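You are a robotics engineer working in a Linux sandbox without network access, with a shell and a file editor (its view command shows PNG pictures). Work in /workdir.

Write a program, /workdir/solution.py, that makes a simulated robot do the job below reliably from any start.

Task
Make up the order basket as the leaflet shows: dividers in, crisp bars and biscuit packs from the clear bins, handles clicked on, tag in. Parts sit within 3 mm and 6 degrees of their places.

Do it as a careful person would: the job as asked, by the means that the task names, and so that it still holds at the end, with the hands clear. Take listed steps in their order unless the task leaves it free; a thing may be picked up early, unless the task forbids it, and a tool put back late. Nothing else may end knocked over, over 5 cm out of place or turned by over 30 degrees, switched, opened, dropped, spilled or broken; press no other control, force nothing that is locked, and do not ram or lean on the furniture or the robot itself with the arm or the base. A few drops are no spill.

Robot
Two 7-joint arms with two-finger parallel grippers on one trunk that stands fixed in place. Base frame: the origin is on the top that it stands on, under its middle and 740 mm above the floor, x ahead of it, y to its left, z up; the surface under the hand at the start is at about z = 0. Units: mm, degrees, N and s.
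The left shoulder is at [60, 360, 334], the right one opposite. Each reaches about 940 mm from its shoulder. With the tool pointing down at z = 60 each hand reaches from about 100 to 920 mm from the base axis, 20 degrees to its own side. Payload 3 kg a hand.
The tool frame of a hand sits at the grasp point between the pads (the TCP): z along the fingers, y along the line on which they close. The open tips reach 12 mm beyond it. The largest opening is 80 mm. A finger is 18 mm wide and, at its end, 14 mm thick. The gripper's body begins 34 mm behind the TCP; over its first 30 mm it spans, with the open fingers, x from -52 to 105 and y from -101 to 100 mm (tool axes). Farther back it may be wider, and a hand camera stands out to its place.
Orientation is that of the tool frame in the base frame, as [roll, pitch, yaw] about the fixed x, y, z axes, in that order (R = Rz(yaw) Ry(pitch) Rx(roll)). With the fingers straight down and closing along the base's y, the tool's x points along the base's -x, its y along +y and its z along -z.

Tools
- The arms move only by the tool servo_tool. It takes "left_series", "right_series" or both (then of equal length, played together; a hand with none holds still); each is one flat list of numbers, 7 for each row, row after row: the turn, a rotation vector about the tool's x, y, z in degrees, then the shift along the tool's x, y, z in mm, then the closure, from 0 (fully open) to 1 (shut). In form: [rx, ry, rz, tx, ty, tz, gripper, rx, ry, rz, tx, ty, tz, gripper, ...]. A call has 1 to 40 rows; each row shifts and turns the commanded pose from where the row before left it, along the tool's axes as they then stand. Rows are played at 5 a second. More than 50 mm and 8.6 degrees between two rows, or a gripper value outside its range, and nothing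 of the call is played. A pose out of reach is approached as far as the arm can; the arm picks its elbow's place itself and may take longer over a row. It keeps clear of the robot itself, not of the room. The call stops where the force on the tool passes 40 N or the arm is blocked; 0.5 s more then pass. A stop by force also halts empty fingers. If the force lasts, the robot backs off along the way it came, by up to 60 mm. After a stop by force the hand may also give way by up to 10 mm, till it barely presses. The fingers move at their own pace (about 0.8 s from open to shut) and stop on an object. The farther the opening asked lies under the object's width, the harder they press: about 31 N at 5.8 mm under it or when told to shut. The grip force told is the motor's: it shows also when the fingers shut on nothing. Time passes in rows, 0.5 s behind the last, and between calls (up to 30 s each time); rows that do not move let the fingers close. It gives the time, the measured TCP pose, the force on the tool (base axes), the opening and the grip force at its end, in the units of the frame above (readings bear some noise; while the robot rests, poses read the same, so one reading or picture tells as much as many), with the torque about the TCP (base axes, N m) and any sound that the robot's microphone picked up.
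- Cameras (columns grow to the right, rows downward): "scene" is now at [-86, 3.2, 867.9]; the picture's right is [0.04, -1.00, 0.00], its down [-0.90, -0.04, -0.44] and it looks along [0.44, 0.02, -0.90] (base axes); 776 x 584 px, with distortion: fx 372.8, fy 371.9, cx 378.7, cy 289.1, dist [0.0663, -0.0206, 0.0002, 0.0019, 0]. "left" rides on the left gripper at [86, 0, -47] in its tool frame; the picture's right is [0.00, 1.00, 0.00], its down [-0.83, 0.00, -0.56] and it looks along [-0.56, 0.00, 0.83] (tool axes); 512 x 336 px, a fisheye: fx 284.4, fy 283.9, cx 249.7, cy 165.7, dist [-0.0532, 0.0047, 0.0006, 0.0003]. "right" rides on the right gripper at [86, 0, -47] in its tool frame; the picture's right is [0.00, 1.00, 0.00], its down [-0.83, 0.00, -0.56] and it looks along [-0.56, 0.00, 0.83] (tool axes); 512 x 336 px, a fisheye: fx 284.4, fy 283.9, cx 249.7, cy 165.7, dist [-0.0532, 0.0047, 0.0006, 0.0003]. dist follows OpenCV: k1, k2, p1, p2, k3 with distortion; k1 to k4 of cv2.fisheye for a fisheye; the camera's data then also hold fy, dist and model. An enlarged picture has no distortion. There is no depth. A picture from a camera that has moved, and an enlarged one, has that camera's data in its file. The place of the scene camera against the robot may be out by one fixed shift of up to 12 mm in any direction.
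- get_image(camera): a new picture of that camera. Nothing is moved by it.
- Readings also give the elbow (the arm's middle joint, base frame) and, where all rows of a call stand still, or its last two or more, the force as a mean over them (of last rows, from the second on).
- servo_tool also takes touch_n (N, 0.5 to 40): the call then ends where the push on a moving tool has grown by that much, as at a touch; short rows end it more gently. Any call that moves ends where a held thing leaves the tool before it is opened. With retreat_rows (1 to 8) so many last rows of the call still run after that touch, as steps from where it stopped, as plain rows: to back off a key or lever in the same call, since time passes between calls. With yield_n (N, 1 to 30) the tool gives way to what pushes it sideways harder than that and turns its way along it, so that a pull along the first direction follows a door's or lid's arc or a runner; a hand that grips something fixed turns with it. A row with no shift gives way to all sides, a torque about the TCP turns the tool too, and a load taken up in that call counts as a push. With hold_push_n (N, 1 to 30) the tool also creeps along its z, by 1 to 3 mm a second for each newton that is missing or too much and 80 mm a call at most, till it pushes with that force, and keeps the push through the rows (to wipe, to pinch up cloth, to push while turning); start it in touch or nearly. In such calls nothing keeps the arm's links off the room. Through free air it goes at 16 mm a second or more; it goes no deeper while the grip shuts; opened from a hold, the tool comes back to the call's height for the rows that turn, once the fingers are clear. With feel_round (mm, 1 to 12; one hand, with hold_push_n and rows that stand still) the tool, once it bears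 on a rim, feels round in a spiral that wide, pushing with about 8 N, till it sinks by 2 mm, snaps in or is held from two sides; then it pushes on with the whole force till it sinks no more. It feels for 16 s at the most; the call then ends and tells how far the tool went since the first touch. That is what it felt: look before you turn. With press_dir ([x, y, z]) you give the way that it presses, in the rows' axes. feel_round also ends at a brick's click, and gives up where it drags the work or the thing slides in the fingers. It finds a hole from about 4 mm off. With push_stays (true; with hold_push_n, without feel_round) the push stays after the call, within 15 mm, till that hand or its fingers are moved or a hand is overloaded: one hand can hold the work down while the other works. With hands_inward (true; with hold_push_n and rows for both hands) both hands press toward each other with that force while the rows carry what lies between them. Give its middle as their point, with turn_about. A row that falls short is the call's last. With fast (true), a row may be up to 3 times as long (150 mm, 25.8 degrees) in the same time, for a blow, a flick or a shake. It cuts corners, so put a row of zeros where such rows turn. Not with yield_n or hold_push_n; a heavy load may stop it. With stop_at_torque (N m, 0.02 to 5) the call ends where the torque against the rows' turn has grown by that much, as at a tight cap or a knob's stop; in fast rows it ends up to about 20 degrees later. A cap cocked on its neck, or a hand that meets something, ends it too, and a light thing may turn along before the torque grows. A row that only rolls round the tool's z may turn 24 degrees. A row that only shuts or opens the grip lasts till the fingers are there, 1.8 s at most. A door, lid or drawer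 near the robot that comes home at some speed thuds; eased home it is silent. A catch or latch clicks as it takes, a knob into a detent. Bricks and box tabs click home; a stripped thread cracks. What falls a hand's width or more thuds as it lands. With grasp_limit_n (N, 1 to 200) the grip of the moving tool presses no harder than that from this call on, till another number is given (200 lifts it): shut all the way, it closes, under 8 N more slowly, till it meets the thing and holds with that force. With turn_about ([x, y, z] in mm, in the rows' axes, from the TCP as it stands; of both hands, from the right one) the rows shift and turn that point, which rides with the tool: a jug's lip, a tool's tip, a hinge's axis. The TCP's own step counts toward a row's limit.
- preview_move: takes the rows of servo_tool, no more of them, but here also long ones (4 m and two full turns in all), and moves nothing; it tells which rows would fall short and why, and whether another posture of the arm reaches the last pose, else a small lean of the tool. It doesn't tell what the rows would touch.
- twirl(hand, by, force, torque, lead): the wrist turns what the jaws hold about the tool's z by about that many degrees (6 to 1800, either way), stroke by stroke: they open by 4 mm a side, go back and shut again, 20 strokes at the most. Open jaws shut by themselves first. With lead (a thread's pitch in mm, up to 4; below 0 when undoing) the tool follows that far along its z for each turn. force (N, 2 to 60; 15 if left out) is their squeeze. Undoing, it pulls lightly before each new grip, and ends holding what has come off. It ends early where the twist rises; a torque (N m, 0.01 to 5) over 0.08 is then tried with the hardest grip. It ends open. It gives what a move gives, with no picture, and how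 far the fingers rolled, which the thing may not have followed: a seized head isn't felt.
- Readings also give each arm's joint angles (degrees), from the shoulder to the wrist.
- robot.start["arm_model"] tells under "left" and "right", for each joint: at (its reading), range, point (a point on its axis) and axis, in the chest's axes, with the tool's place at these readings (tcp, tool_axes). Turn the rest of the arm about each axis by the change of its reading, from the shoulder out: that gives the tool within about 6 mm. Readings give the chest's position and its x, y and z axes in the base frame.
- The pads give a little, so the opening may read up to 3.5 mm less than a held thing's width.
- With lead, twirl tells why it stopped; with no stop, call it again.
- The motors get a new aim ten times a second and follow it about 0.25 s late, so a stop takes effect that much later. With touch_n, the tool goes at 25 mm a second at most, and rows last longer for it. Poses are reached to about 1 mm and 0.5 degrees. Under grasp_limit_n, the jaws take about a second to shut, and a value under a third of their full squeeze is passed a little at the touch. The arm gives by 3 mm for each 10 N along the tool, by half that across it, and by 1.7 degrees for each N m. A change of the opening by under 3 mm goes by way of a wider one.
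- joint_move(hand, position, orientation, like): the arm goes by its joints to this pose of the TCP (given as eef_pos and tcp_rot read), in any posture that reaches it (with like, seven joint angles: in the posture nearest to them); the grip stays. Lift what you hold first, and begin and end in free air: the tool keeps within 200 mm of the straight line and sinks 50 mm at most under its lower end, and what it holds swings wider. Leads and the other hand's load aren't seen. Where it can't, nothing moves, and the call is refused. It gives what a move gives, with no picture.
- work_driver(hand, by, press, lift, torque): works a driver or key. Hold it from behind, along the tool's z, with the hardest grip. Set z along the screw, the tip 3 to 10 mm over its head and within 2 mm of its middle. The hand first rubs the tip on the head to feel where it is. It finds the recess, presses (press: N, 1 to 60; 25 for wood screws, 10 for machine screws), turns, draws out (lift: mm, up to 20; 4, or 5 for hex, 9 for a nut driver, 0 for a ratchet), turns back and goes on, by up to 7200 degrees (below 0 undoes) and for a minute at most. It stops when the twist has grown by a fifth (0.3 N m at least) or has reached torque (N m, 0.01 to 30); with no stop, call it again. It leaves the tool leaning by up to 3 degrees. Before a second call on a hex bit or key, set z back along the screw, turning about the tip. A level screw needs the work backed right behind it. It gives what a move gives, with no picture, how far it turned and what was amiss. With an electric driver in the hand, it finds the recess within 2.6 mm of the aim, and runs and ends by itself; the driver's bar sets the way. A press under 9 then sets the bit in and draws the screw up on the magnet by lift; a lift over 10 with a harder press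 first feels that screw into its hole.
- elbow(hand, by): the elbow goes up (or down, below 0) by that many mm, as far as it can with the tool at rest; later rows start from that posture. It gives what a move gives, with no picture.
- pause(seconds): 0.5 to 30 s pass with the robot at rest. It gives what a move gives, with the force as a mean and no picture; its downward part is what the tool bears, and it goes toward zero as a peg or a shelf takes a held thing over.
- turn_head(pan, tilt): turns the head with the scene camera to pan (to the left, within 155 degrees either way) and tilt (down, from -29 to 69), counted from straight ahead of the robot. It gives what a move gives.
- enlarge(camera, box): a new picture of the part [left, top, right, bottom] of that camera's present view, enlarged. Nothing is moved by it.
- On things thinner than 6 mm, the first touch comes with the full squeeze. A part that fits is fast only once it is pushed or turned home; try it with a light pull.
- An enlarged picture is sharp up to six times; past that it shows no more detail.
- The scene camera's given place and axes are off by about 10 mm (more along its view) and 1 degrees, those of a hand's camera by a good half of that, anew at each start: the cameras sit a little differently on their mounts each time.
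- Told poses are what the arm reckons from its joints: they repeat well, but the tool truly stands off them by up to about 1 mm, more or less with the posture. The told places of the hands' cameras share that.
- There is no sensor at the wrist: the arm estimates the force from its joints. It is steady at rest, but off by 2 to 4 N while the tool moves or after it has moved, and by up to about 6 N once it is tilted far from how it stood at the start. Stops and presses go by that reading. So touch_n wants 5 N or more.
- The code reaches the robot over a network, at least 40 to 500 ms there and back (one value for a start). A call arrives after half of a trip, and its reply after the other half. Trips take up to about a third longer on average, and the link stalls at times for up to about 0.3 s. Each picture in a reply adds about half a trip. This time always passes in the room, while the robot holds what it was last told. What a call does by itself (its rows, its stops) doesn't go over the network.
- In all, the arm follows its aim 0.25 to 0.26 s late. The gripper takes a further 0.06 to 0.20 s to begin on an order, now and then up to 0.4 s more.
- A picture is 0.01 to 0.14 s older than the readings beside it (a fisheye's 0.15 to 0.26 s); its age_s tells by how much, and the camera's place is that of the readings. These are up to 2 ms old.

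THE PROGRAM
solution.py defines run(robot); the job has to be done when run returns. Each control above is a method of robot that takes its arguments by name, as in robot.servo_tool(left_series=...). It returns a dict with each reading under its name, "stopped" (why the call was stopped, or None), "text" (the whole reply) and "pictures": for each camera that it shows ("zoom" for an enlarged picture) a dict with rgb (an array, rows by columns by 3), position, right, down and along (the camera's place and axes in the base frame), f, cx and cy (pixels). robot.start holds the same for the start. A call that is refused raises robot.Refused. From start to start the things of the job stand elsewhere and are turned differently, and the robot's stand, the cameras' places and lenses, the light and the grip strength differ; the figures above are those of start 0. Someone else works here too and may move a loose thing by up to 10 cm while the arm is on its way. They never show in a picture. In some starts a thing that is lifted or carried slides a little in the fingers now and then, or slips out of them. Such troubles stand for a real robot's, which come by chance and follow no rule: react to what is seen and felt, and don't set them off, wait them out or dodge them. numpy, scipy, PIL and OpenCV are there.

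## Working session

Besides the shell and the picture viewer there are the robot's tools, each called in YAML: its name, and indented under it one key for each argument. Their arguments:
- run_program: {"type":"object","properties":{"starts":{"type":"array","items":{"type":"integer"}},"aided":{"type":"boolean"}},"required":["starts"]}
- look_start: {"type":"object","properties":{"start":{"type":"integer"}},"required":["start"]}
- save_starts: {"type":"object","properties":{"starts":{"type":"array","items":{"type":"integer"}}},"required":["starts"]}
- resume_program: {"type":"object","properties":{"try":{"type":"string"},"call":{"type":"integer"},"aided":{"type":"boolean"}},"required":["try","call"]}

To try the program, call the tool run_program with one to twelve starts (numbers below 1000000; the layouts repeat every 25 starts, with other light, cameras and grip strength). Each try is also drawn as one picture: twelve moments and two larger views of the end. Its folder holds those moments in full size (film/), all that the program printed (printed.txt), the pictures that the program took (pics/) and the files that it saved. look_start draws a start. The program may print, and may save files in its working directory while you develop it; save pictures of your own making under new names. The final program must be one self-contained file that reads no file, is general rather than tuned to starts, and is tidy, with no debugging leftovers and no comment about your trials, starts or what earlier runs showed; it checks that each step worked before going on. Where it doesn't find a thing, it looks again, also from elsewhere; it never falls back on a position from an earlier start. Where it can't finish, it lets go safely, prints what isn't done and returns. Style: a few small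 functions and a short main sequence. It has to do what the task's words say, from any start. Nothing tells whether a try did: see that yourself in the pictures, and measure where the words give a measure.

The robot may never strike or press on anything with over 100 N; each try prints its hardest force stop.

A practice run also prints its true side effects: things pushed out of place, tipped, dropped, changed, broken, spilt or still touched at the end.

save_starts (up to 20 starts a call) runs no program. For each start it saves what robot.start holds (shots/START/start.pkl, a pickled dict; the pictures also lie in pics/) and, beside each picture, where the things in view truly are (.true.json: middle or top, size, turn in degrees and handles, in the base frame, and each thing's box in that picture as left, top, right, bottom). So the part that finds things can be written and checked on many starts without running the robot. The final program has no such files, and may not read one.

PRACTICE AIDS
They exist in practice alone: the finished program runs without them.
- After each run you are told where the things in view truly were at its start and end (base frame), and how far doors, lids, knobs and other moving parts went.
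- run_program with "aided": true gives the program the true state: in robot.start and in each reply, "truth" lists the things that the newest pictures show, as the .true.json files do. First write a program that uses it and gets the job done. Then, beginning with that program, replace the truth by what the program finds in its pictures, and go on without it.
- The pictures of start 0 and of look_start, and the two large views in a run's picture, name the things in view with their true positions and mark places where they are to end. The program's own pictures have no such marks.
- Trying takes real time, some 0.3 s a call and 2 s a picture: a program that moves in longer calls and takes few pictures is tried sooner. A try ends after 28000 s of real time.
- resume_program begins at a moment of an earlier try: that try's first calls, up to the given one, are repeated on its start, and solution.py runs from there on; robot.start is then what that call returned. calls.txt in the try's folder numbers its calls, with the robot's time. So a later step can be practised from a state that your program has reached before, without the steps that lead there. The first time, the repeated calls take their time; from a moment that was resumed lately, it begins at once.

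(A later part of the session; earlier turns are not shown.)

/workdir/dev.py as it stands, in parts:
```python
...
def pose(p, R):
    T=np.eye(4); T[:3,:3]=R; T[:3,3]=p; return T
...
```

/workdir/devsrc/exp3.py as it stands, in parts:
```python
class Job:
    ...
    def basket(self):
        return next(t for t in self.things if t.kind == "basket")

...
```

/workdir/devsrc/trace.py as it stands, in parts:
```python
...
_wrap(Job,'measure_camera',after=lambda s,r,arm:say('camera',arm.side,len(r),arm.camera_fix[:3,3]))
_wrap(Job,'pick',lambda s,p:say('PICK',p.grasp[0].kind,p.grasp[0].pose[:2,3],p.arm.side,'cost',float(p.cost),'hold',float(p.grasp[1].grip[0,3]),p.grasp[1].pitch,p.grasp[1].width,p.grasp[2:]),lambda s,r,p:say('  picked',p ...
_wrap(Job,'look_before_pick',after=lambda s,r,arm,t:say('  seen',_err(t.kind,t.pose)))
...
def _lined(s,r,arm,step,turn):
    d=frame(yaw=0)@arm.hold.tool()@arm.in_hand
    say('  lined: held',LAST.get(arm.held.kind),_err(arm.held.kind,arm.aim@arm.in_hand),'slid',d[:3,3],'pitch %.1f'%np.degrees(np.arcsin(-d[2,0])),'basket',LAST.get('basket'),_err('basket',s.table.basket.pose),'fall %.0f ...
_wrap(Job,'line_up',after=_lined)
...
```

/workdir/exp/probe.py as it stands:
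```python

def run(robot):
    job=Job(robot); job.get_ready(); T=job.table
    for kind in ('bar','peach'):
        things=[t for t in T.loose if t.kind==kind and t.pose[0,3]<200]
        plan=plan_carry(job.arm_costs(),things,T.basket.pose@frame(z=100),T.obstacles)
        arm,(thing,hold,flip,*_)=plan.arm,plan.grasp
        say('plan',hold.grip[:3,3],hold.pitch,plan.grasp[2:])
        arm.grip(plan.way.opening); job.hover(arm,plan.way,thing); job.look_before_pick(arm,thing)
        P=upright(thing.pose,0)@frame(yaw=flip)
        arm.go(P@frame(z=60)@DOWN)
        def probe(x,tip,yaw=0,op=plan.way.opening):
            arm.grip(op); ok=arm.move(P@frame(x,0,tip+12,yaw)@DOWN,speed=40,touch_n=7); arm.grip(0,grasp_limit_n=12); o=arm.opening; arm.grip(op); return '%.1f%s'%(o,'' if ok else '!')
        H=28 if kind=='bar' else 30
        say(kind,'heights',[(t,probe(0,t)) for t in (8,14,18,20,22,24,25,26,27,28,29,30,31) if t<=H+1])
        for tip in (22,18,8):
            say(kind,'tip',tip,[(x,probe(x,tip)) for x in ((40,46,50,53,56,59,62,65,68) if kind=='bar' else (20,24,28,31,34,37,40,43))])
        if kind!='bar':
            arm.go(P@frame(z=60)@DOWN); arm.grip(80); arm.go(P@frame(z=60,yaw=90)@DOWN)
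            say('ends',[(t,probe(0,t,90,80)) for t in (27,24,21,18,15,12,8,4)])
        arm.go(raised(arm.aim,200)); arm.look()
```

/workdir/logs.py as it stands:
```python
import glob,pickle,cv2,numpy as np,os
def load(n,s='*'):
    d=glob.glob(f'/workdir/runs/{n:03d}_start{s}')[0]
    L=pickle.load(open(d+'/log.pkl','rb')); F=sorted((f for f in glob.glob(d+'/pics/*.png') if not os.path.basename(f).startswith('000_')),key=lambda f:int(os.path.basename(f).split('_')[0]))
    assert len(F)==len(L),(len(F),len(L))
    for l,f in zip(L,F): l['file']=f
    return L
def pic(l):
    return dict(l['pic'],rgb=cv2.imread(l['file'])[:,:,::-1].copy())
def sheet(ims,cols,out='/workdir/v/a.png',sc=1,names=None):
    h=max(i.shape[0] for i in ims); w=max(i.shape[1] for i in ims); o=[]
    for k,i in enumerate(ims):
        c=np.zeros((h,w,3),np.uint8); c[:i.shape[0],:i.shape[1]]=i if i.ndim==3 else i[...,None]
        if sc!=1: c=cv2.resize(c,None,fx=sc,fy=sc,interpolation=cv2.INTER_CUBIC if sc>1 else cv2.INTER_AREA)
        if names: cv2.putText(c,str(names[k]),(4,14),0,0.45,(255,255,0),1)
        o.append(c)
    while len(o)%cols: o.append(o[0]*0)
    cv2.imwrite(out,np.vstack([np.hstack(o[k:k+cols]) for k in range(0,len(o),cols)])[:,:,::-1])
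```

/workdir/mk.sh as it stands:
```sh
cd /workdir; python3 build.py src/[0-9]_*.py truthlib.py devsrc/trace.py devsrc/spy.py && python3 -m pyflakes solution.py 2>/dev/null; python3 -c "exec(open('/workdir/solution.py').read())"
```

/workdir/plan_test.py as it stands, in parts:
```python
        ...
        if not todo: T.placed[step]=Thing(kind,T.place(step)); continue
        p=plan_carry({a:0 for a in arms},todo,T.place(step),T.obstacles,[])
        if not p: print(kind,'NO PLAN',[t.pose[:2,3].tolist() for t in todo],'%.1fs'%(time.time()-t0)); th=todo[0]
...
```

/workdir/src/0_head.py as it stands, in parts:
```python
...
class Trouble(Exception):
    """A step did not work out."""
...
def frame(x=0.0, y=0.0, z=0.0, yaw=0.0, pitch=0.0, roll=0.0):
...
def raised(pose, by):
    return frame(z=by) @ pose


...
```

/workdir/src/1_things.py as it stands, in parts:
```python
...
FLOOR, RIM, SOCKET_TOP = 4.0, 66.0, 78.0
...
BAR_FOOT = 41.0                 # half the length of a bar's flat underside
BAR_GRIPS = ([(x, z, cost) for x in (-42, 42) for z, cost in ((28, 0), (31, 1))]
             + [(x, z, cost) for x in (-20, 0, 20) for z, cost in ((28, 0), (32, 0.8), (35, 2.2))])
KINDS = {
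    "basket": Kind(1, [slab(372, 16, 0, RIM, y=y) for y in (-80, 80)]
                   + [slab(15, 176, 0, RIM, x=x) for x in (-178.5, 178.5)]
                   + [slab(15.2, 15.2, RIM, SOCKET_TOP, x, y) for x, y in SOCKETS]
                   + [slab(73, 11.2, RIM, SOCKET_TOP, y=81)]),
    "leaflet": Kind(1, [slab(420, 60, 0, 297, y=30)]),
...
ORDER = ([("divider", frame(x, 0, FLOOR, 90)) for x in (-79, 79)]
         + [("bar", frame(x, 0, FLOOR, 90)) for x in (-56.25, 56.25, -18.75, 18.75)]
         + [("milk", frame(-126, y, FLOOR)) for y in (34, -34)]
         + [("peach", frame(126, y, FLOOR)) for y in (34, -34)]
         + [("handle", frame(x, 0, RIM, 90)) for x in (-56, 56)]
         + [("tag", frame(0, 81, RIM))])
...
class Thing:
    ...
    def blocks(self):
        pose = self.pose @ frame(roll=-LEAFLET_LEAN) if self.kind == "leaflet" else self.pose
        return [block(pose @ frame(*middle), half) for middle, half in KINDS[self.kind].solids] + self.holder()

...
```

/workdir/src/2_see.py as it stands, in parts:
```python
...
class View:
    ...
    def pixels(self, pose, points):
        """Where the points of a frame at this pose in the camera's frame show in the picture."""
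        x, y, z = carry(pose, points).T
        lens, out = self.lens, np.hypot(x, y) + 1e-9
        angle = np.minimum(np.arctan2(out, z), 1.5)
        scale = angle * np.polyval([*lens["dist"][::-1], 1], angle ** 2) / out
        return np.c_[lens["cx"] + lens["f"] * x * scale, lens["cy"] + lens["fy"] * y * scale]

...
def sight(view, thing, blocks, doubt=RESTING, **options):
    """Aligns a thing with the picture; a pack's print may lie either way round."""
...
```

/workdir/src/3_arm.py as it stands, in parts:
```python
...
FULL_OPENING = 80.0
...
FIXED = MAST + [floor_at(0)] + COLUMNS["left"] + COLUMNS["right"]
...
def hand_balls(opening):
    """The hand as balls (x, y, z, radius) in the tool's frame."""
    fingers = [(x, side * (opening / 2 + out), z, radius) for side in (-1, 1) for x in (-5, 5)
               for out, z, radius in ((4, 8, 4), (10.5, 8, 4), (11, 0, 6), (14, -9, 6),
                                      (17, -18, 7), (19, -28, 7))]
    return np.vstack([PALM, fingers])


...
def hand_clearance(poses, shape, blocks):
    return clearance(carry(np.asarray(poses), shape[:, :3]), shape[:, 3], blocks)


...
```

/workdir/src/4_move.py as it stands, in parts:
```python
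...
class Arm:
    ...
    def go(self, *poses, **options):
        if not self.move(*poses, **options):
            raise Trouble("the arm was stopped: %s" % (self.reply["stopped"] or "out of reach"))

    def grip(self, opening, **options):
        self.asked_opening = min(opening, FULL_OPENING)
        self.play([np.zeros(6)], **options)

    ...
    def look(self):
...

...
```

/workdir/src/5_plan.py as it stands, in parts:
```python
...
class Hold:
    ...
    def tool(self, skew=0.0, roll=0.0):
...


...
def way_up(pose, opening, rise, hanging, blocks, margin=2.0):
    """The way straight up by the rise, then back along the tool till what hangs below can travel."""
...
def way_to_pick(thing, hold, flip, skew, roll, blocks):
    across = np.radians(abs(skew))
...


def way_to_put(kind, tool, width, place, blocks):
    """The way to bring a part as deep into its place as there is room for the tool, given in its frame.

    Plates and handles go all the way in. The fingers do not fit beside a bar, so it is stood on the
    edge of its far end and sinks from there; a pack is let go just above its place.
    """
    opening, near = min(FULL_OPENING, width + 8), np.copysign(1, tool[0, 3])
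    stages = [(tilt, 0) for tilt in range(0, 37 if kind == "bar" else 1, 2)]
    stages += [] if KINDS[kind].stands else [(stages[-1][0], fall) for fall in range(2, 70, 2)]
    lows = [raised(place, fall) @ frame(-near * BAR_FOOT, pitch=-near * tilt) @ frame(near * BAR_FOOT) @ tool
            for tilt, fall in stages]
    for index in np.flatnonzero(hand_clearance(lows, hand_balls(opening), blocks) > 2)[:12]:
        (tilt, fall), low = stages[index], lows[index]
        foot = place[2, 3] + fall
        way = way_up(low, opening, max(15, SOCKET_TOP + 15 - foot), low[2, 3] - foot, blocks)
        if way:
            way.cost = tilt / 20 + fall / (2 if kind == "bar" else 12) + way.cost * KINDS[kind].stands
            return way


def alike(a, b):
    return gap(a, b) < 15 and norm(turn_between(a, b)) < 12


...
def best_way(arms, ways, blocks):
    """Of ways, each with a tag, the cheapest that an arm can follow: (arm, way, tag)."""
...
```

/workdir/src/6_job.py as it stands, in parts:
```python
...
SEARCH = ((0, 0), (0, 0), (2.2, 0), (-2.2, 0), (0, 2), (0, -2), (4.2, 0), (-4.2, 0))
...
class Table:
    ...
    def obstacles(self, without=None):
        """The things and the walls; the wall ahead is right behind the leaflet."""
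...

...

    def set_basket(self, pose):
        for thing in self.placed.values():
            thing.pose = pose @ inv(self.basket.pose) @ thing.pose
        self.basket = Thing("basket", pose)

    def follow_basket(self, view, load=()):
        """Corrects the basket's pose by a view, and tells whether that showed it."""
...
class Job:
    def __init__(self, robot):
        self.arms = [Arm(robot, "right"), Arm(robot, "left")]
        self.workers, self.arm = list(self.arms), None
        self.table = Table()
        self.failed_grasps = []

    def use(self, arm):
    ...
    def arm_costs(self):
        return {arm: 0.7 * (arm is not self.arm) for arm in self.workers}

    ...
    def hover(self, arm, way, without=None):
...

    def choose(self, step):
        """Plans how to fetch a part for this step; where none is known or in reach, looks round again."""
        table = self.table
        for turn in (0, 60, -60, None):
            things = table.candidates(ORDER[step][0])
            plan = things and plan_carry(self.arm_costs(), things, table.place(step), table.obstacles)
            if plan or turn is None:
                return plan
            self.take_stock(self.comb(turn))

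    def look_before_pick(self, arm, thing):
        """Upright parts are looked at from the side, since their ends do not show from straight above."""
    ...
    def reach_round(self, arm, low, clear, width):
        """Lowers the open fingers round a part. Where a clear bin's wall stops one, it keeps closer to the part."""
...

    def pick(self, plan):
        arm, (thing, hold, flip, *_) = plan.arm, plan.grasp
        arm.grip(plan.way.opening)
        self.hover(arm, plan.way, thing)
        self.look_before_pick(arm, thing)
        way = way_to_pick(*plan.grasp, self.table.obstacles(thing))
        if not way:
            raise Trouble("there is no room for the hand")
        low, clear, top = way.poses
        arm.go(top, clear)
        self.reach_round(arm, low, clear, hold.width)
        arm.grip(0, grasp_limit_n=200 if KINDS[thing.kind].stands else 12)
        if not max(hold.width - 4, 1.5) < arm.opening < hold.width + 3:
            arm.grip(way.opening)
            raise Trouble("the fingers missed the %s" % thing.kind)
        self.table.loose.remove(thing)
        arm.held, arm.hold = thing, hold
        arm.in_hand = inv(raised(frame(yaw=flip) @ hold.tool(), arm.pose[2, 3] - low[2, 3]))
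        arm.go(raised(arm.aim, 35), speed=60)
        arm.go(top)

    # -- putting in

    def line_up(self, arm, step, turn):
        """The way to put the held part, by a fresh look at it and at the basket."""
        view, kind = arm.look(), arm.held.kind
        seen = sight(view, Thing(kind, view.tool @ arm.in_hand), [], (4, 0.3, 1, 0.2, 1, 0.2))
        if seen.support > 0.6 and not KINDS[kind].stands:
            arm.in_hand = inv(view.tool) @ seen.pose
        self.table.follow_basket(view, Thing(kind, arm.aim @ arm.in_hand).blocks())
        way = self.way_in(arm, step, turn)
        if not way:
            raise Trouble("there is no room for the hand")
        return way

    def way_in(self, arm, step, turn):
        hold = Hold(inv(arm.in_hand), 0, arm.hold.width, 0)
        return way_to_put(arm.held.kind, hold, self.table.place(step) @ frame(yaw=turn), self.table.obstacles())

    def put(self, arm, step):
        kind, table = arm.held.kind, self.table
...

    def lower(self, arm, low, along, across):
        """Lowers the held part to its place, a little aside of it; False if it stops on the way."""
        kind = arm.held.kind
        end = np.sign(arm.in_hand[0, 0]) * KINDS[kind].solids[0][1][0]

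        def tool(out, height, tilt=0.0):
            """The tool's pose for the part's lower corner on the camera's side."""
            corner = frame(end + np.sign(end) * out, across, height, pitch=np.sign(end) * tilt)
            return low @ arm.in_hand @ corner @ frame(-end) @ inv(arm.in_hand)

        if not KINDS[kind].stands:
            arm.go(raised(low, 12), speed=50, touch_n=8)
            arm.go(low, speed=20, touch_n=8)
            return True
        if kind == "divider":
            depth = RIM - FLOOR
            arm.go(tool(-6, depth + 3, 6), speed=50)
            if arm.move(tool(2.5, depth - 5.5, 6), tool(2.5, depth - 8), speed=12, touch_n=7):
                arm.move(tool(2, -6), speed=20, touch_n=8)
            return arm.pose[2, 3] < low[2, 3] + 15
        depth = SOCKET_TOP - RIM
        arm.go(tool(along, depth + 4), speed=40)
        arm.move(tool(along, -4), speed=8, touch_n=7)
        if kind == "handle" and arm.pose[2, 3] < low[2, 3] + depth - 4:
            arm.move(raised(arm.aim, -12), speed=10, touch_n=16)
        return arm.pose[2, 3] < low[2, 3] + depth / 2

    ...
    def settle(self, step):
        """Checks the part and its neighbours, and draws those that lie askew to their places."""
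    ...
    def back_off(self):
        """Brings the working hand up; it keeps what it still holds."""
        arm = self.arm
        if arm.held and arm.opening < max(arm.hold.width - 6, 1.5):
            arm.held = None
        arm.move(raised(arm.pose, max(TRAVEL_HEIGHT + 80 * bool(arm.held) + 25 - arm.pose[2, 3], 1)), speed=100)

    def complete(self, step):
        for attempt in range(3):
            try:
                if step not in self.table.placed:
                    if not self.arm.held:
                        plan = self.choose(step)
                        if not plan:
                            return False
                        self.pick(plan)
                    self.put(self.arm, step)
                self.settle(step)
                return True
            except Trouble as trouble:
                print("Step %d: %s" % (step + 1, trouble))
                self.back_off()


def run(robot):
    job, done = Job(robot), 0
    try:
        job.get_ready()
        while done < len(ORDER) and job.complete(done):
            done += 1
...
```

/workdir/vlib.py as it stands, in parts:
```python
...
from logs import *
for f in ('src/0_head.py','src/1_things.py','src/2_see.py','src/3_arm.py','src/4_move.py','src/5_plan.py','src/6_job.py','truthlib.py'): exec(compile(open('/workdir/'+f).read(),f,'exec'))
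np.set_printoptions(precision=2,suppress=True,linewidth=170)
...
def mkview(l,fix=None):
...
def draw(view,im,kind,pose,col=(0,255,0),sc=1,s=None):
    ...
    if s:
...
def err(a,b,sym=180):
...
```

```bash
cd /workdir && rm -f v/a.png && cat > t22.py <<'EOF'
from vlib import *
ims=[]
for n,s,c,box in ((17,7,121,(300,0,512,200)),(17,9,256,(200,30,412,230)),(17,3,105,(100,20,312,220))):
    l=[l for l in load(n,s) if l['n']==c][0]; v=mkview(l); B=[p for k,p in l['extra']['things'] if k=='basket'][0]
    sc=3; im=cv2.resize(pic(l)['rgb'],None,fx=sc,fy=sc,interpolation=cv2.INTER_CUBIC); im=np.clip(im*1.4,0,255).astype(np.uint8)
    for u in (-37.5,0,37.5):
        for z,col in ((4,(255,0,0)),(10,(0,255,0))):
            P=np.array([[u,y,z] for y in range(-50,51,10)])
            for p in v.pixels(inv(v.pose)@B,P): cv2.circle(im,tuple(np.round((p+.5)*sc).astype(int).tolist()),1,col,-1)
    ims.append(im[box[1]*sc:box[3]*sc,box[0]*sc:box[2]*sc])
sheet(ims,3)
EOF
python3 t22.py
```

```text
(no output)
```

View /workdir/v/a.png

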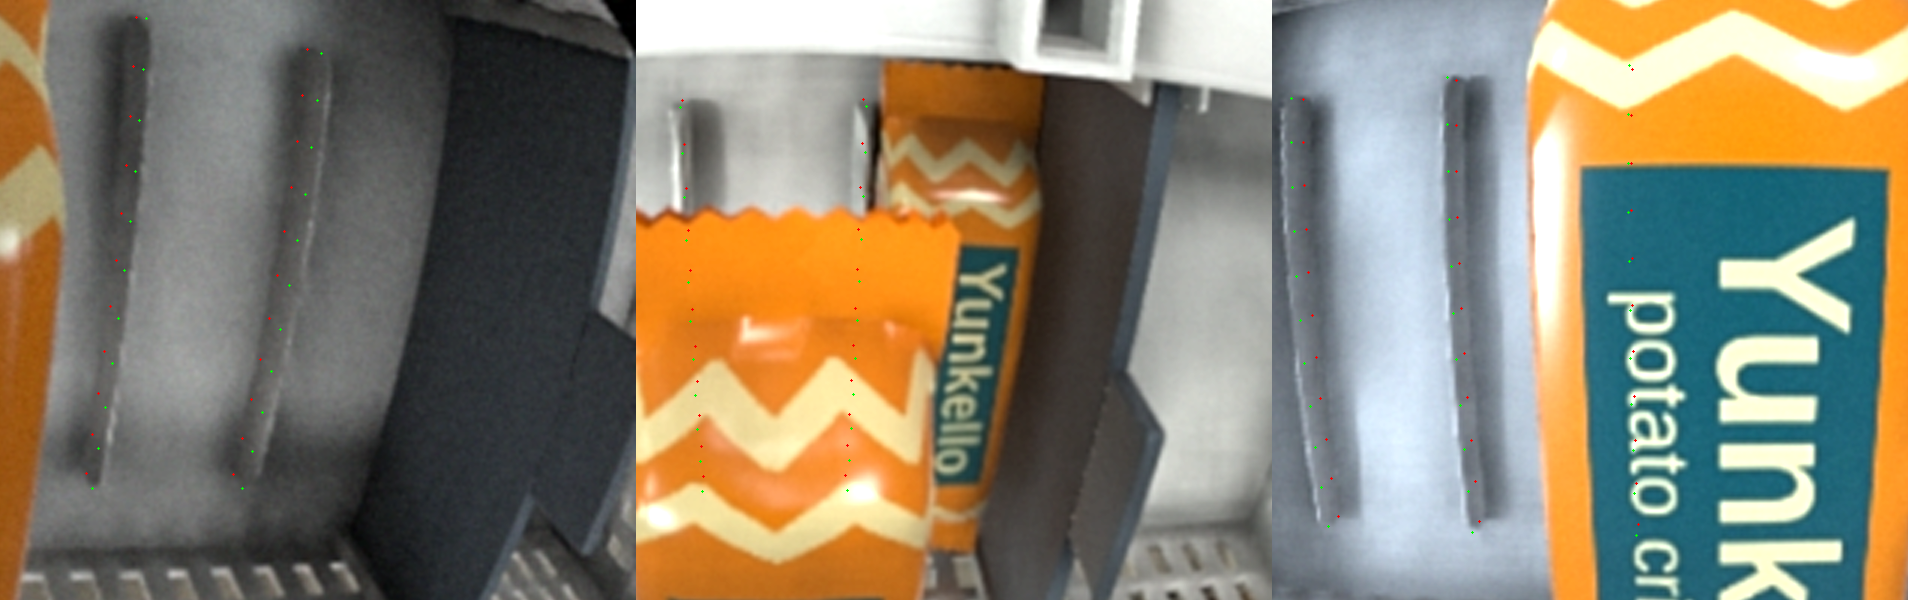

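```bash
cd /workdir && rm -f v/a.png && cat > t23.py <<'EOF'
from vlib import *
l=[l for l in load(17,7) if l['n']==121][0]; v=mkview(l); B=[p for k,p in l['extra']['things'] if k=='basket'][0]
cov=FIXED+Thing('bar',l['extra']['aim']@l['extra']['held'][1]).blocks()+[b for k,p in l['extra']['placed'].items() for b in Thing(ORDER[k][0],p).blocks()]
r=sight(v,Thing('basket',B),cov,(10,10,1,5,.15,.15)); print(err(r.pose,B),r.shown,r.support,r.firmness)
for reaches in ((4,2.5,1.5),(2.5,1.5)):
    q=sight(v,Thing('basket',B),cov,(10,10,1,5,.15,.15),reaches=reaches); print(err(q.pose,B),q.shown,q.support,q.firmness)
im=cv2.resize(pic(l)['rgb'],None,fx=2.5,fy=2.5,interpolation=cv2.INTER_CUBIC); draw(v,im,'basket',r.pose,sc=2.5,s=r)
sheet([im],1)
EOF
python3 t23.py
```

```text
[3.51 1.78 0.76 0.35] 0.27393617021276595 0.9519230769230769 0.94
[3.48 1.76 0.75 0.35] 0.27393617021276595 0.9519230769230769 0.94
[3.1  1.44 0.52 0.32] 0.27393617021276595 0.9423076923076923 0.92
```

View /workdir/v/a.png

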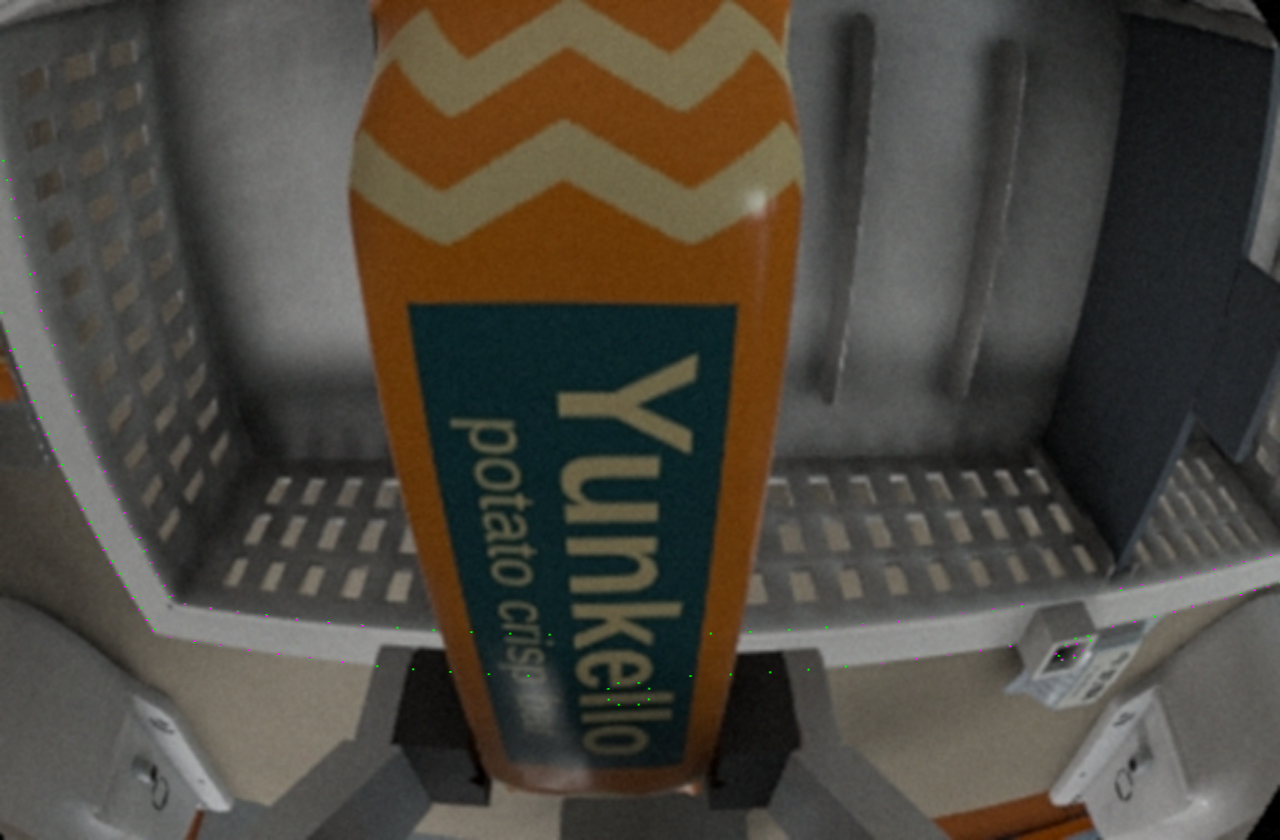

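```bash
cd /workdir && cat > ed.py <<'EOF'
def sub(f,a,b):
    s=open(f).read(); assert a in s,(f,a); open(f,'w').write(s.replace(a,b,1))
def cut(f,a,b,new):
    s=open(f).read(); i=s.index(a); j=s.index(b,i) if b else len(s); open(f,'w').write(s[:i]+new+s[j:])
H,T,S,A,M,P,J=['/workdir/src/'+x+'.py' for x in('0_head','1_things','2_see','3_arm','4_move','5_plan','6_job')]
EOF
python3 - <<'EOF'
from ed import *
sub(T,'for x in (-42, 42) for z, cost in ((28, 0), (31, 1))]','for x in (-45, 45) for z, cost in ((27, 0), (30, 1))]')
cut(P,'def way_to_put','def alike','''def way_to_put(kind, tool, width, place, blocks):
    """The way to bring a part as deep into its place as there is room for the tool, given in its frame.

    Plates and handles go all the way in. The fingers do not fit beside bars and packs, so these are
    let go just above their places, a bar with its far end dipped into its lane.
    """
    opening, near = min(FULL_OPENING, width + 8), np.copysign(1, tool[0, 3])
    stages = product(range(0, 31 if kind == "bar" else 1, 6), range(0, 1 if KINDS[kind].stands else 66, 2))
    stages = sorted((fall + 0.6 * tilt, tilt, fall) for tilt, fall in stages)
    lows = [place @ frame(-near * BAR_FOOT, 0, fall, pitch=-near * tilt) @ frame(near * BAR_FOOT) @ tool
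            for _, tilt, fall in stages]
    for index in np.flatnonzero(hand_clearance(lows, hand_balls(opening), blocks) > 2)[:12]:
        (sinking, _, fall), low = stages[index], lows[index]
        foot = place[2, 3] + fall
        way = way_up(low, opening, max(15, SOCKET_TOP + 15 - foot), low[2, 3] - foot, blocks)
        if way:
            way.cost = sinking / (4 if kind == "bar" else 12) + way.cost * KINDS[kind].stands
            return way


''')
sub(J,'''    def set_basket(self, pose):''','''    def landing(self, step):
        """Where a part is put: an outer bar keeps a little farther from the rib beside its lane."""
        kind, place = ORDER[step]
        return self.basket.pose @ frame(2 * np.sign(place[0, 3]) * (kind == "bar" and abs(place[0, 3]) > 40)) @ place

    def set_basket(self, pose):''')
sub(J,'''        self.failed_grasps = []
''','''        self.failed_picks, self.failed_arms = [], []
''')
sub(J,'''{arm: 0.7 * (arm is not self.arm) for arm in self.workers}''','''{arm: 0.7 * (arm is not self.arm) + self.failed_arms.count(arm) for arm in self.workers}''')
sub(J,'table.place(step), table.obstacles)','table.landing(step), table.obstacles, self.failed_picks)')
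cut(J,'    def pick(self, plan)','    def lower(','''    def pick(self, plan):
        arm, (thing, hold, flip, skew, roll) = plan.arm, plan.grasp
        self.failed_picks.append(plan.way.poses[0])
        arm.grip(plan.way.opening)
        self.hover(arm, plan.way, thing)
        self.look_before_pick(arm, thing)
        way = way_to_pick(*plan.grasp, self.table.obstacles(thing))
        if not way:
            raise Trouble("there is no room for the hand")
        low, clear, top = way.poses
        arm.go(top, clear)
        arm.look()
        self.reach_round(arm, low, clear, hold.width)
        arm.grip(0, grasp_limit_n=200 if KINDS[thing.kind].stands else 12)
        slack = hold.width * (1 / np.cos(np.radians(abs(skew) + abs(roll))) - 1) + abs(skew) / 4 + abs(roll) / 7
        if not max(hold.width - 4, 1.5) < arm.opening < hold.width + 2 + slack:
            arm.grip(way.opening)
            raise Trouble("the fingers missed the %s" % thing.kind)
        self.failed_picks.pop()
        self.table.loose.remove(thing)
        askew = np.clip((arm.opening - hold.width + 0.3) / (slack + 0.01), 0, 1)
        arm.held, arm.hold = thing, hold
        arm.in_hand = inv(raised(frame(yaw=flip) @ hold.tool(askew * skew, askew * roll), arm.pose[2, 3] - low[2, 3]))
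        arm.go(raised(arm.aim, 35), speed=60)
        arm.go(top)

    # -- putting in

    def line_up(self, arm, step, turn):
        """The way to put the held part, by a fresh look at it and at the basket."""
        view, kind = arm.look(), arm.held.kind
        seen = sight(view, Thing(kind, view.tool @ arm.in_hand), [], (4, 0.6, 2, 1, 2, 0.6))
        if seen.support > 0.6 and not KINDS[kind].stands:
            arm.in_hand = inv(view.tool) @ seen.pose
        self.table.follow_basket(view, Thing(kind, arm.aim @ arm.in_hand).blocks())
        way = self.way_in(arm, step, turn)
        if not way:
            raise Trouble("there is no room for the hand")
        return way

    def way_in(self, arm, step, turn):
        place = self.table.landing(step) @ frame(yaw=turn)
        return way_to_put(arm.held.kind, inv(arm.in_hand), arm.hold.width, place, self.table.obstacles())

    def put(self, arm, step):
        kind, table = arm.held.kind, self.table
        ways = [(self.way_in(arm, step, turn), turn) for turn in ((0,) if kind == "tag" else (0, 180))]
        _, way, turn = best_way({arm: 0}, ways, table.obstacles())
        self.hover(arm, way)
        way = self.line_up(arm, step, turn)
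        arm.go(*way.poses[:0:-1])
        for along, across in SEARCH:
            way = self.line_up(arm, step, turn) if KINDS[kind].stands else way
            low, clear, top = way.poses
            if self.lower(arm, low, along, across):
                break
            arm.go(raised(arm.pose, clear[2, 3] - arm.pose[2, 3]), clear, speed=40)
        else:
            raise Trouble("the %s does not go in" % kind)
        arm.held = None
        table.placed[step] = Thing(kind, table.place(step))
        arm.grip(way.opening)
        arm.go(raised(arm.aim, clear[2, 3] - low[2, 3]), speed=60)
        arm.go(top)

''')
cut(J,'    def complete(self','def run(','''    def complete(self, step):
        self.failed_arms = []
        for attempt in range(4):
            try:
                if step not in self.table.placed:
                    if not self.arm.held:
                        plan = self.choose(step)
                        if not plan:
                            return False
                        self.pick(plan)
                    self.put(self.arm, step)
                self.settle(step)
                return True
            except Trouble as trouble:
                print("Step %d: %s" % (step + 1, trouble))
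                self.failed_arms.append(self.arm)
                self.back_off()
                if step in self.table.placed and attempt:
                    return True


''')
sub(J,'''        if arm.held and arm.opening < max(arm.hold.width - 6, 1.5):
            arm.held = None
''','''        if arm.held and arm.opening < max(arm.hold.width - 6, 1.5):
            self.table.loose.append(arm.held)
            arm.held = None
''')
f='devsrc/trace.py'
sub(f,"'hold',float(p.grasp[1].grip[0,3]),","p.grasp[1].grip[[0,2],3],")
sub(f,"'fall %.0f'%((r.poses[0]@arm.in_hand)[2,3]-s.table.place(step)[2,3]))","'fall %.0f tilt %.0f cam %s'%((r.poses[0]@arm.in_hand)[2,3]-s.table.place(step)[2,3],np.degrees(np.arccos(min(1,(r.poses[0]@arm.in_hand)[2,2]))),'%d/%d'%(turn,np.sign(-arm.hold.grip[0,3]))))")
EOF
sed -i 's/T.place(step),T.obs/T.landing(step),T.obs/' plan_test.py; python3 plan_test.py 9 | head -7;  python3 plan_test.py 3 | sed -n 4,7p; python3 t18.py; sh mk.sh
```

```text
== 9 ['right', 'left']
divider [494. -60.] r cost 0.4 pick 0.0 hold [ 0. 62.] 0 4 (0, 0, 0) 0.1s
divider [ 492. -330.] l cost 2.3 pick 0.0 hold [ 0. 62.] 15 4 (0, 0, 0) 0.5s
bar [326. 243.] r cost 8.2 pick 0.0 hold [-45.  27.] 0 30 (0, 0, 0) 2.9s
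bar [  96. -150.] l cost 8.5 pick 0.0 hold [-45.  27.] 0 30 (0, 0, 0) 2.9s
bar [317. 129.] l cost 3.3 pick 0.0 hold [-45.  27.] 0 30 (180, 0, 0) 3.2s
bar [312.  72.] r cost 4.0 pick 0.0 hold [-45.  27.] 15 30 (0, 0, 0) 4.1s
bar [322.  47.] r cost 9.3 pick 0.0 hold [45. 27.] 30 30 (0, 0, 0) 3.5s
bar [315. -67.] r cost 9.8 pick 0.5 hold [45. 27.] 15 30 (0, 0, 0) 3.5s
bar [ 154. -126.] r cost 5.4 pick 0.0 hold [-45.  27.] 15 30 (180, 0, 0) 4.0s
bar [ 312. -123.] r cost 6.5 pick 1.0 hold [20. 32.] 0 30 (0, 0, 0) 4.2s
0 [317.  69.] 2 l10 r10 r0 l0 r0 r0 r0 r0 2s
2 [ 320. -208.] 2 l10 l10 l0 l0 r0 l0 l0 l0 2s
3 [ 322. -380.] 1 r10 r10 r10 r10 r10 r20 r0 r20 8s
11 [ 323. -288.] 2 l10 l10 l0 l0 l0 l0 r10 l10 3s
13 [ 269. -394.] 1 r10 r10 r10 r10 r10 r20 r20 r22 10s
15 [ 270. -545.] 1 r10 r0 r10 r10 r10 --- r0 r0 7s
16 [ 279. -339.] 1 r10 r10 r10 r10 r10 r20 r10 r22 9s
17 [ 325. -373.] 1 r10 r10 r10 r10 r10 r20 r0 r20 9s
18 [ 354. -392.] 1 r10 r10 r10 r10 r0 r20 r0 r20 6s
19 [ 352. -506.] 1 r10 r10 r0 r0 r10 r22 r0 r0 5s
21 [ 326. -478.] 1 r10 r10 r10 r10 r10 r22 r0 r0 7s
23 [ 325. -295.] 1 r10 r10 r10 r10 r0 r10 r10 r22 8s
```

run_program:
  starts: [100,101,102,103,104,105,106,107]
  aided: true

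```text
start 100: the simulator could not run this start; take another

start 101: the simulator could not run this start; take another

start 102: the simulator could not run this start; take another

start 103: the program ran to its end; ended at 1235 s after 560 calls; force stops 0; side effects: none; picture: runs/019_start103/film.png
truly, at the start (base frame, mm): small order basket middle [322.0, -380.0, 39.0], turned -89.0 degrees; basket divider middle [454.0, -241.0, 46.0], turned -88.0 degrees; basket divider middle [462.0, -511.0, 46.0], turned -88.0 degrees; pick-up tag middle [458.0, -376.0, 34.0], turned -88.0 degrees; crisp bar middle [322.0, 47.0, 18.0], turned -92.0 degrees; crisp bar middle [154.0, -126.0, 14.0], turned -9.0 degrees; crisp bar middle [315.0, -67.0, 18.0], turned -92.0 degrees; crisp bar middle [312.0, -123.0, 18.0], turned -96.0 degrees; milk biscuit pack middle [146.0, -750.0, 15.0], turned -171.0 degrees; milk biscuit pack middle [182.0, -855.0, 15.0], turned -73.0 degrees; peach biscuit pack middle [344.0, -768.0, 19.0], turned -92.0 degrees; peach biscuit pack middle [94.0, -516.0, 15.0], turned -179.0 degrees; clip-on handle middle [494.0, -39.0, 53.0], turned -20.0 degrees; clip-on handle middle [543.0, -728.0, 53.0], turned 1.0 degrees; left handle holder middle [494.0, -39.0, 10.0], turned -110.0 degrees; divider holder middle [458.0, -376.0, 10.0], turned -88.0 degrees
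truly, at the end (base frame, mm): small order basket middle [320.0, -378.0, 39.0], turned -90.0 degrees; basket divider middle [320.0, -300.0, 42.0], turned -179.0 degrees; basket divider middle [321.0, -458.0, 42.0], turned -180.0 degrees; pick-up tag middle [401.0, -378.0, 92.0], turned -89.0 degrees; crisp bar middle [320.0, -322.0, 18.0], turned -89.0 degrees; crisp bar middle [320.0, -360.0, 18.0], turned -89.0 degrees; crisp bar middle [320.0, -438.0, 18.0], turned 92.0 degrees; crisp bar middle [320.0, -397.0, 18.0], turned -89.0 degrees; milk biscuit pack middle [287.0, -253.0, 19.0], turned 1.0 degrees; milk biscuit pack middle [353.0, -252.0, 19.0], turned 1.0 degrees; peach biscuit pack middle [354.0, -505.0, 19.0], turned 1.0 degrees; peach biscuit pack middle [286.0, -505.0, 19.0], turned -179.0 degrees; clip-on handle middle [321.0, -434.0, 111.0], turned -89.0 degrees; clip-on handle middle [320.0, -322.0, 111.0], turned 91.0 degrees; decimal point tile middle [249.0, 811.0, 43.0], turned -90.0 degrees; number one tile middle [249.0, 877.0, 43.0], turned -90.0 degrees
tool changed by as much as was asked; the commanded pose now lies on the 
Step 3: the arm was stopped: stopped in row 4 (right hand): the force on the tool changed by as much as was asked; the commanded pose now lies on the 
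Step 4: the arm was stopped: stopped in row 4 (right hand): the force on the tool changed by as much as was asked; the commanded pose now lies on the 
Step 4: the arm was stopped: stopped in row 4 (right hand): the force on the tool changed by as much as was asked; the commanded pose now lies on the 
Step 4: the arm was stopped: stopped in row 4 (right hand): the force on the tool changed by as much as was asked; the commanded pose now lies on the 
The basket is made up.

start 104: the simulator could not run this start; take another

start 105: the simulator could not run this start; take another

start 106: the program ran to its end; ended at 582 s after 287 calls; force stops 0; side effects: none; picture: runs/019_start106/film.png
truly, at the start (base frame, mm): small order basket middle [172.0, 61.0, 39.0], turned -93.0 degrees; basket divider middle [430.0, 231.0, 46.0], turned -91.0 degrees; basket divider middle [424.0, -39.0, 46.0], turned -91.0 degrees; pick-up tag middle [427.0, 96.0, 34.0], turned -91.0 degrees; crisp bar middle [241.0, 532.0, 18.0], turned -88.0 degrees; crisp bar middle [289.0, 385.0, 18.0], turned 176.0 degrees; crisp bar middle [324.0, 624.0, 14.0], turned 54.0 degrees; crisp bar middle [528.0, 416.0, 14.0], turned -135.0 degrees; milk biscuit pack middle [333.0, 44.0, 15.0], turned 175.0 degrees; milk biscuit pack middle [319.0, -179.0, 19.0], turned -4.0 degrees; peach biscuit pack middle [114.0, -207.0, 15.0], turned 118.0 degrees; peach biscuit pack middle [246.0, -356.0, 15.0], turned 66.0 degrees; clip-on handle middle [412.0, 440.0, 53.0], turned -13.0 degrees; clip-on handle middle [437.0, -245.0, 53.0], turned 15.0 degrees; left handle holder middle [412.0, 440.0, 10.0], turned -103.0 degrees; grooved post middle [210.0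, 665.0, 100.0], turned 90.0 degrees
truly, at the end (base frame, mm): small order basket middle [176.0, 60.0, 39.0], turned -93.0 degrees; basket divider middle [173.0, -19.0, 42.0], turned -3.0 degrees; basket divider middle [180.0, 139.0, 42.0], turned -3.0 degrees; pick-up tag middle [427.0, 96.0, 34.0], turned -91.0 degrees; crisp bar middle [177.0, 79.0, 18.0], turned -93.0 degrees; crisp bar middle [289.0, 386.0, 18.0], turned 176.0 degrees; crisp bar middle [179.0, 118.0, 18.0], turned 87.0 degrees; crisp bar middle [173.0, 3.0, 18.0], turned 87.0 degrees; milk biscuit pack middle [333.0, 44.0, 15.0], turned 175.0 degrees; milk biscuit pack middle [319.0, -179.0, 19.0], turned -4.0 degrees; peach biscuit pack middle [114.0, -207.0, 15.0], turned 118.0 degrees; peach biscuit pack middle [246.0, -356.0, 15.0], turned 66.0 degrees; clip-on handle middle [412.0, 440.0, 53.0], turned -13.0 degrees; clip-on handle middle [437.0, -245.0, 53.0], turned 15.0 degrees
Step 3: the move was refused: it found no way there; nothing moved
Step 3: the move was refused: it found no way there; nothing moved
Step 5: the move was refused: it found no way there; nothing moved
Step 6: the move was refused: it found no way there; nothing moved
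Step 6: the move was refused: it found no way there; nothing moved
Step 6: the move was refused: it found no way there; nothing moved
Step 6: something is in the way of the fingers
Not done: bar, milk, milk, peach, peach, handle, handle, tag

start 107: the simulator could not run this start; take another
```

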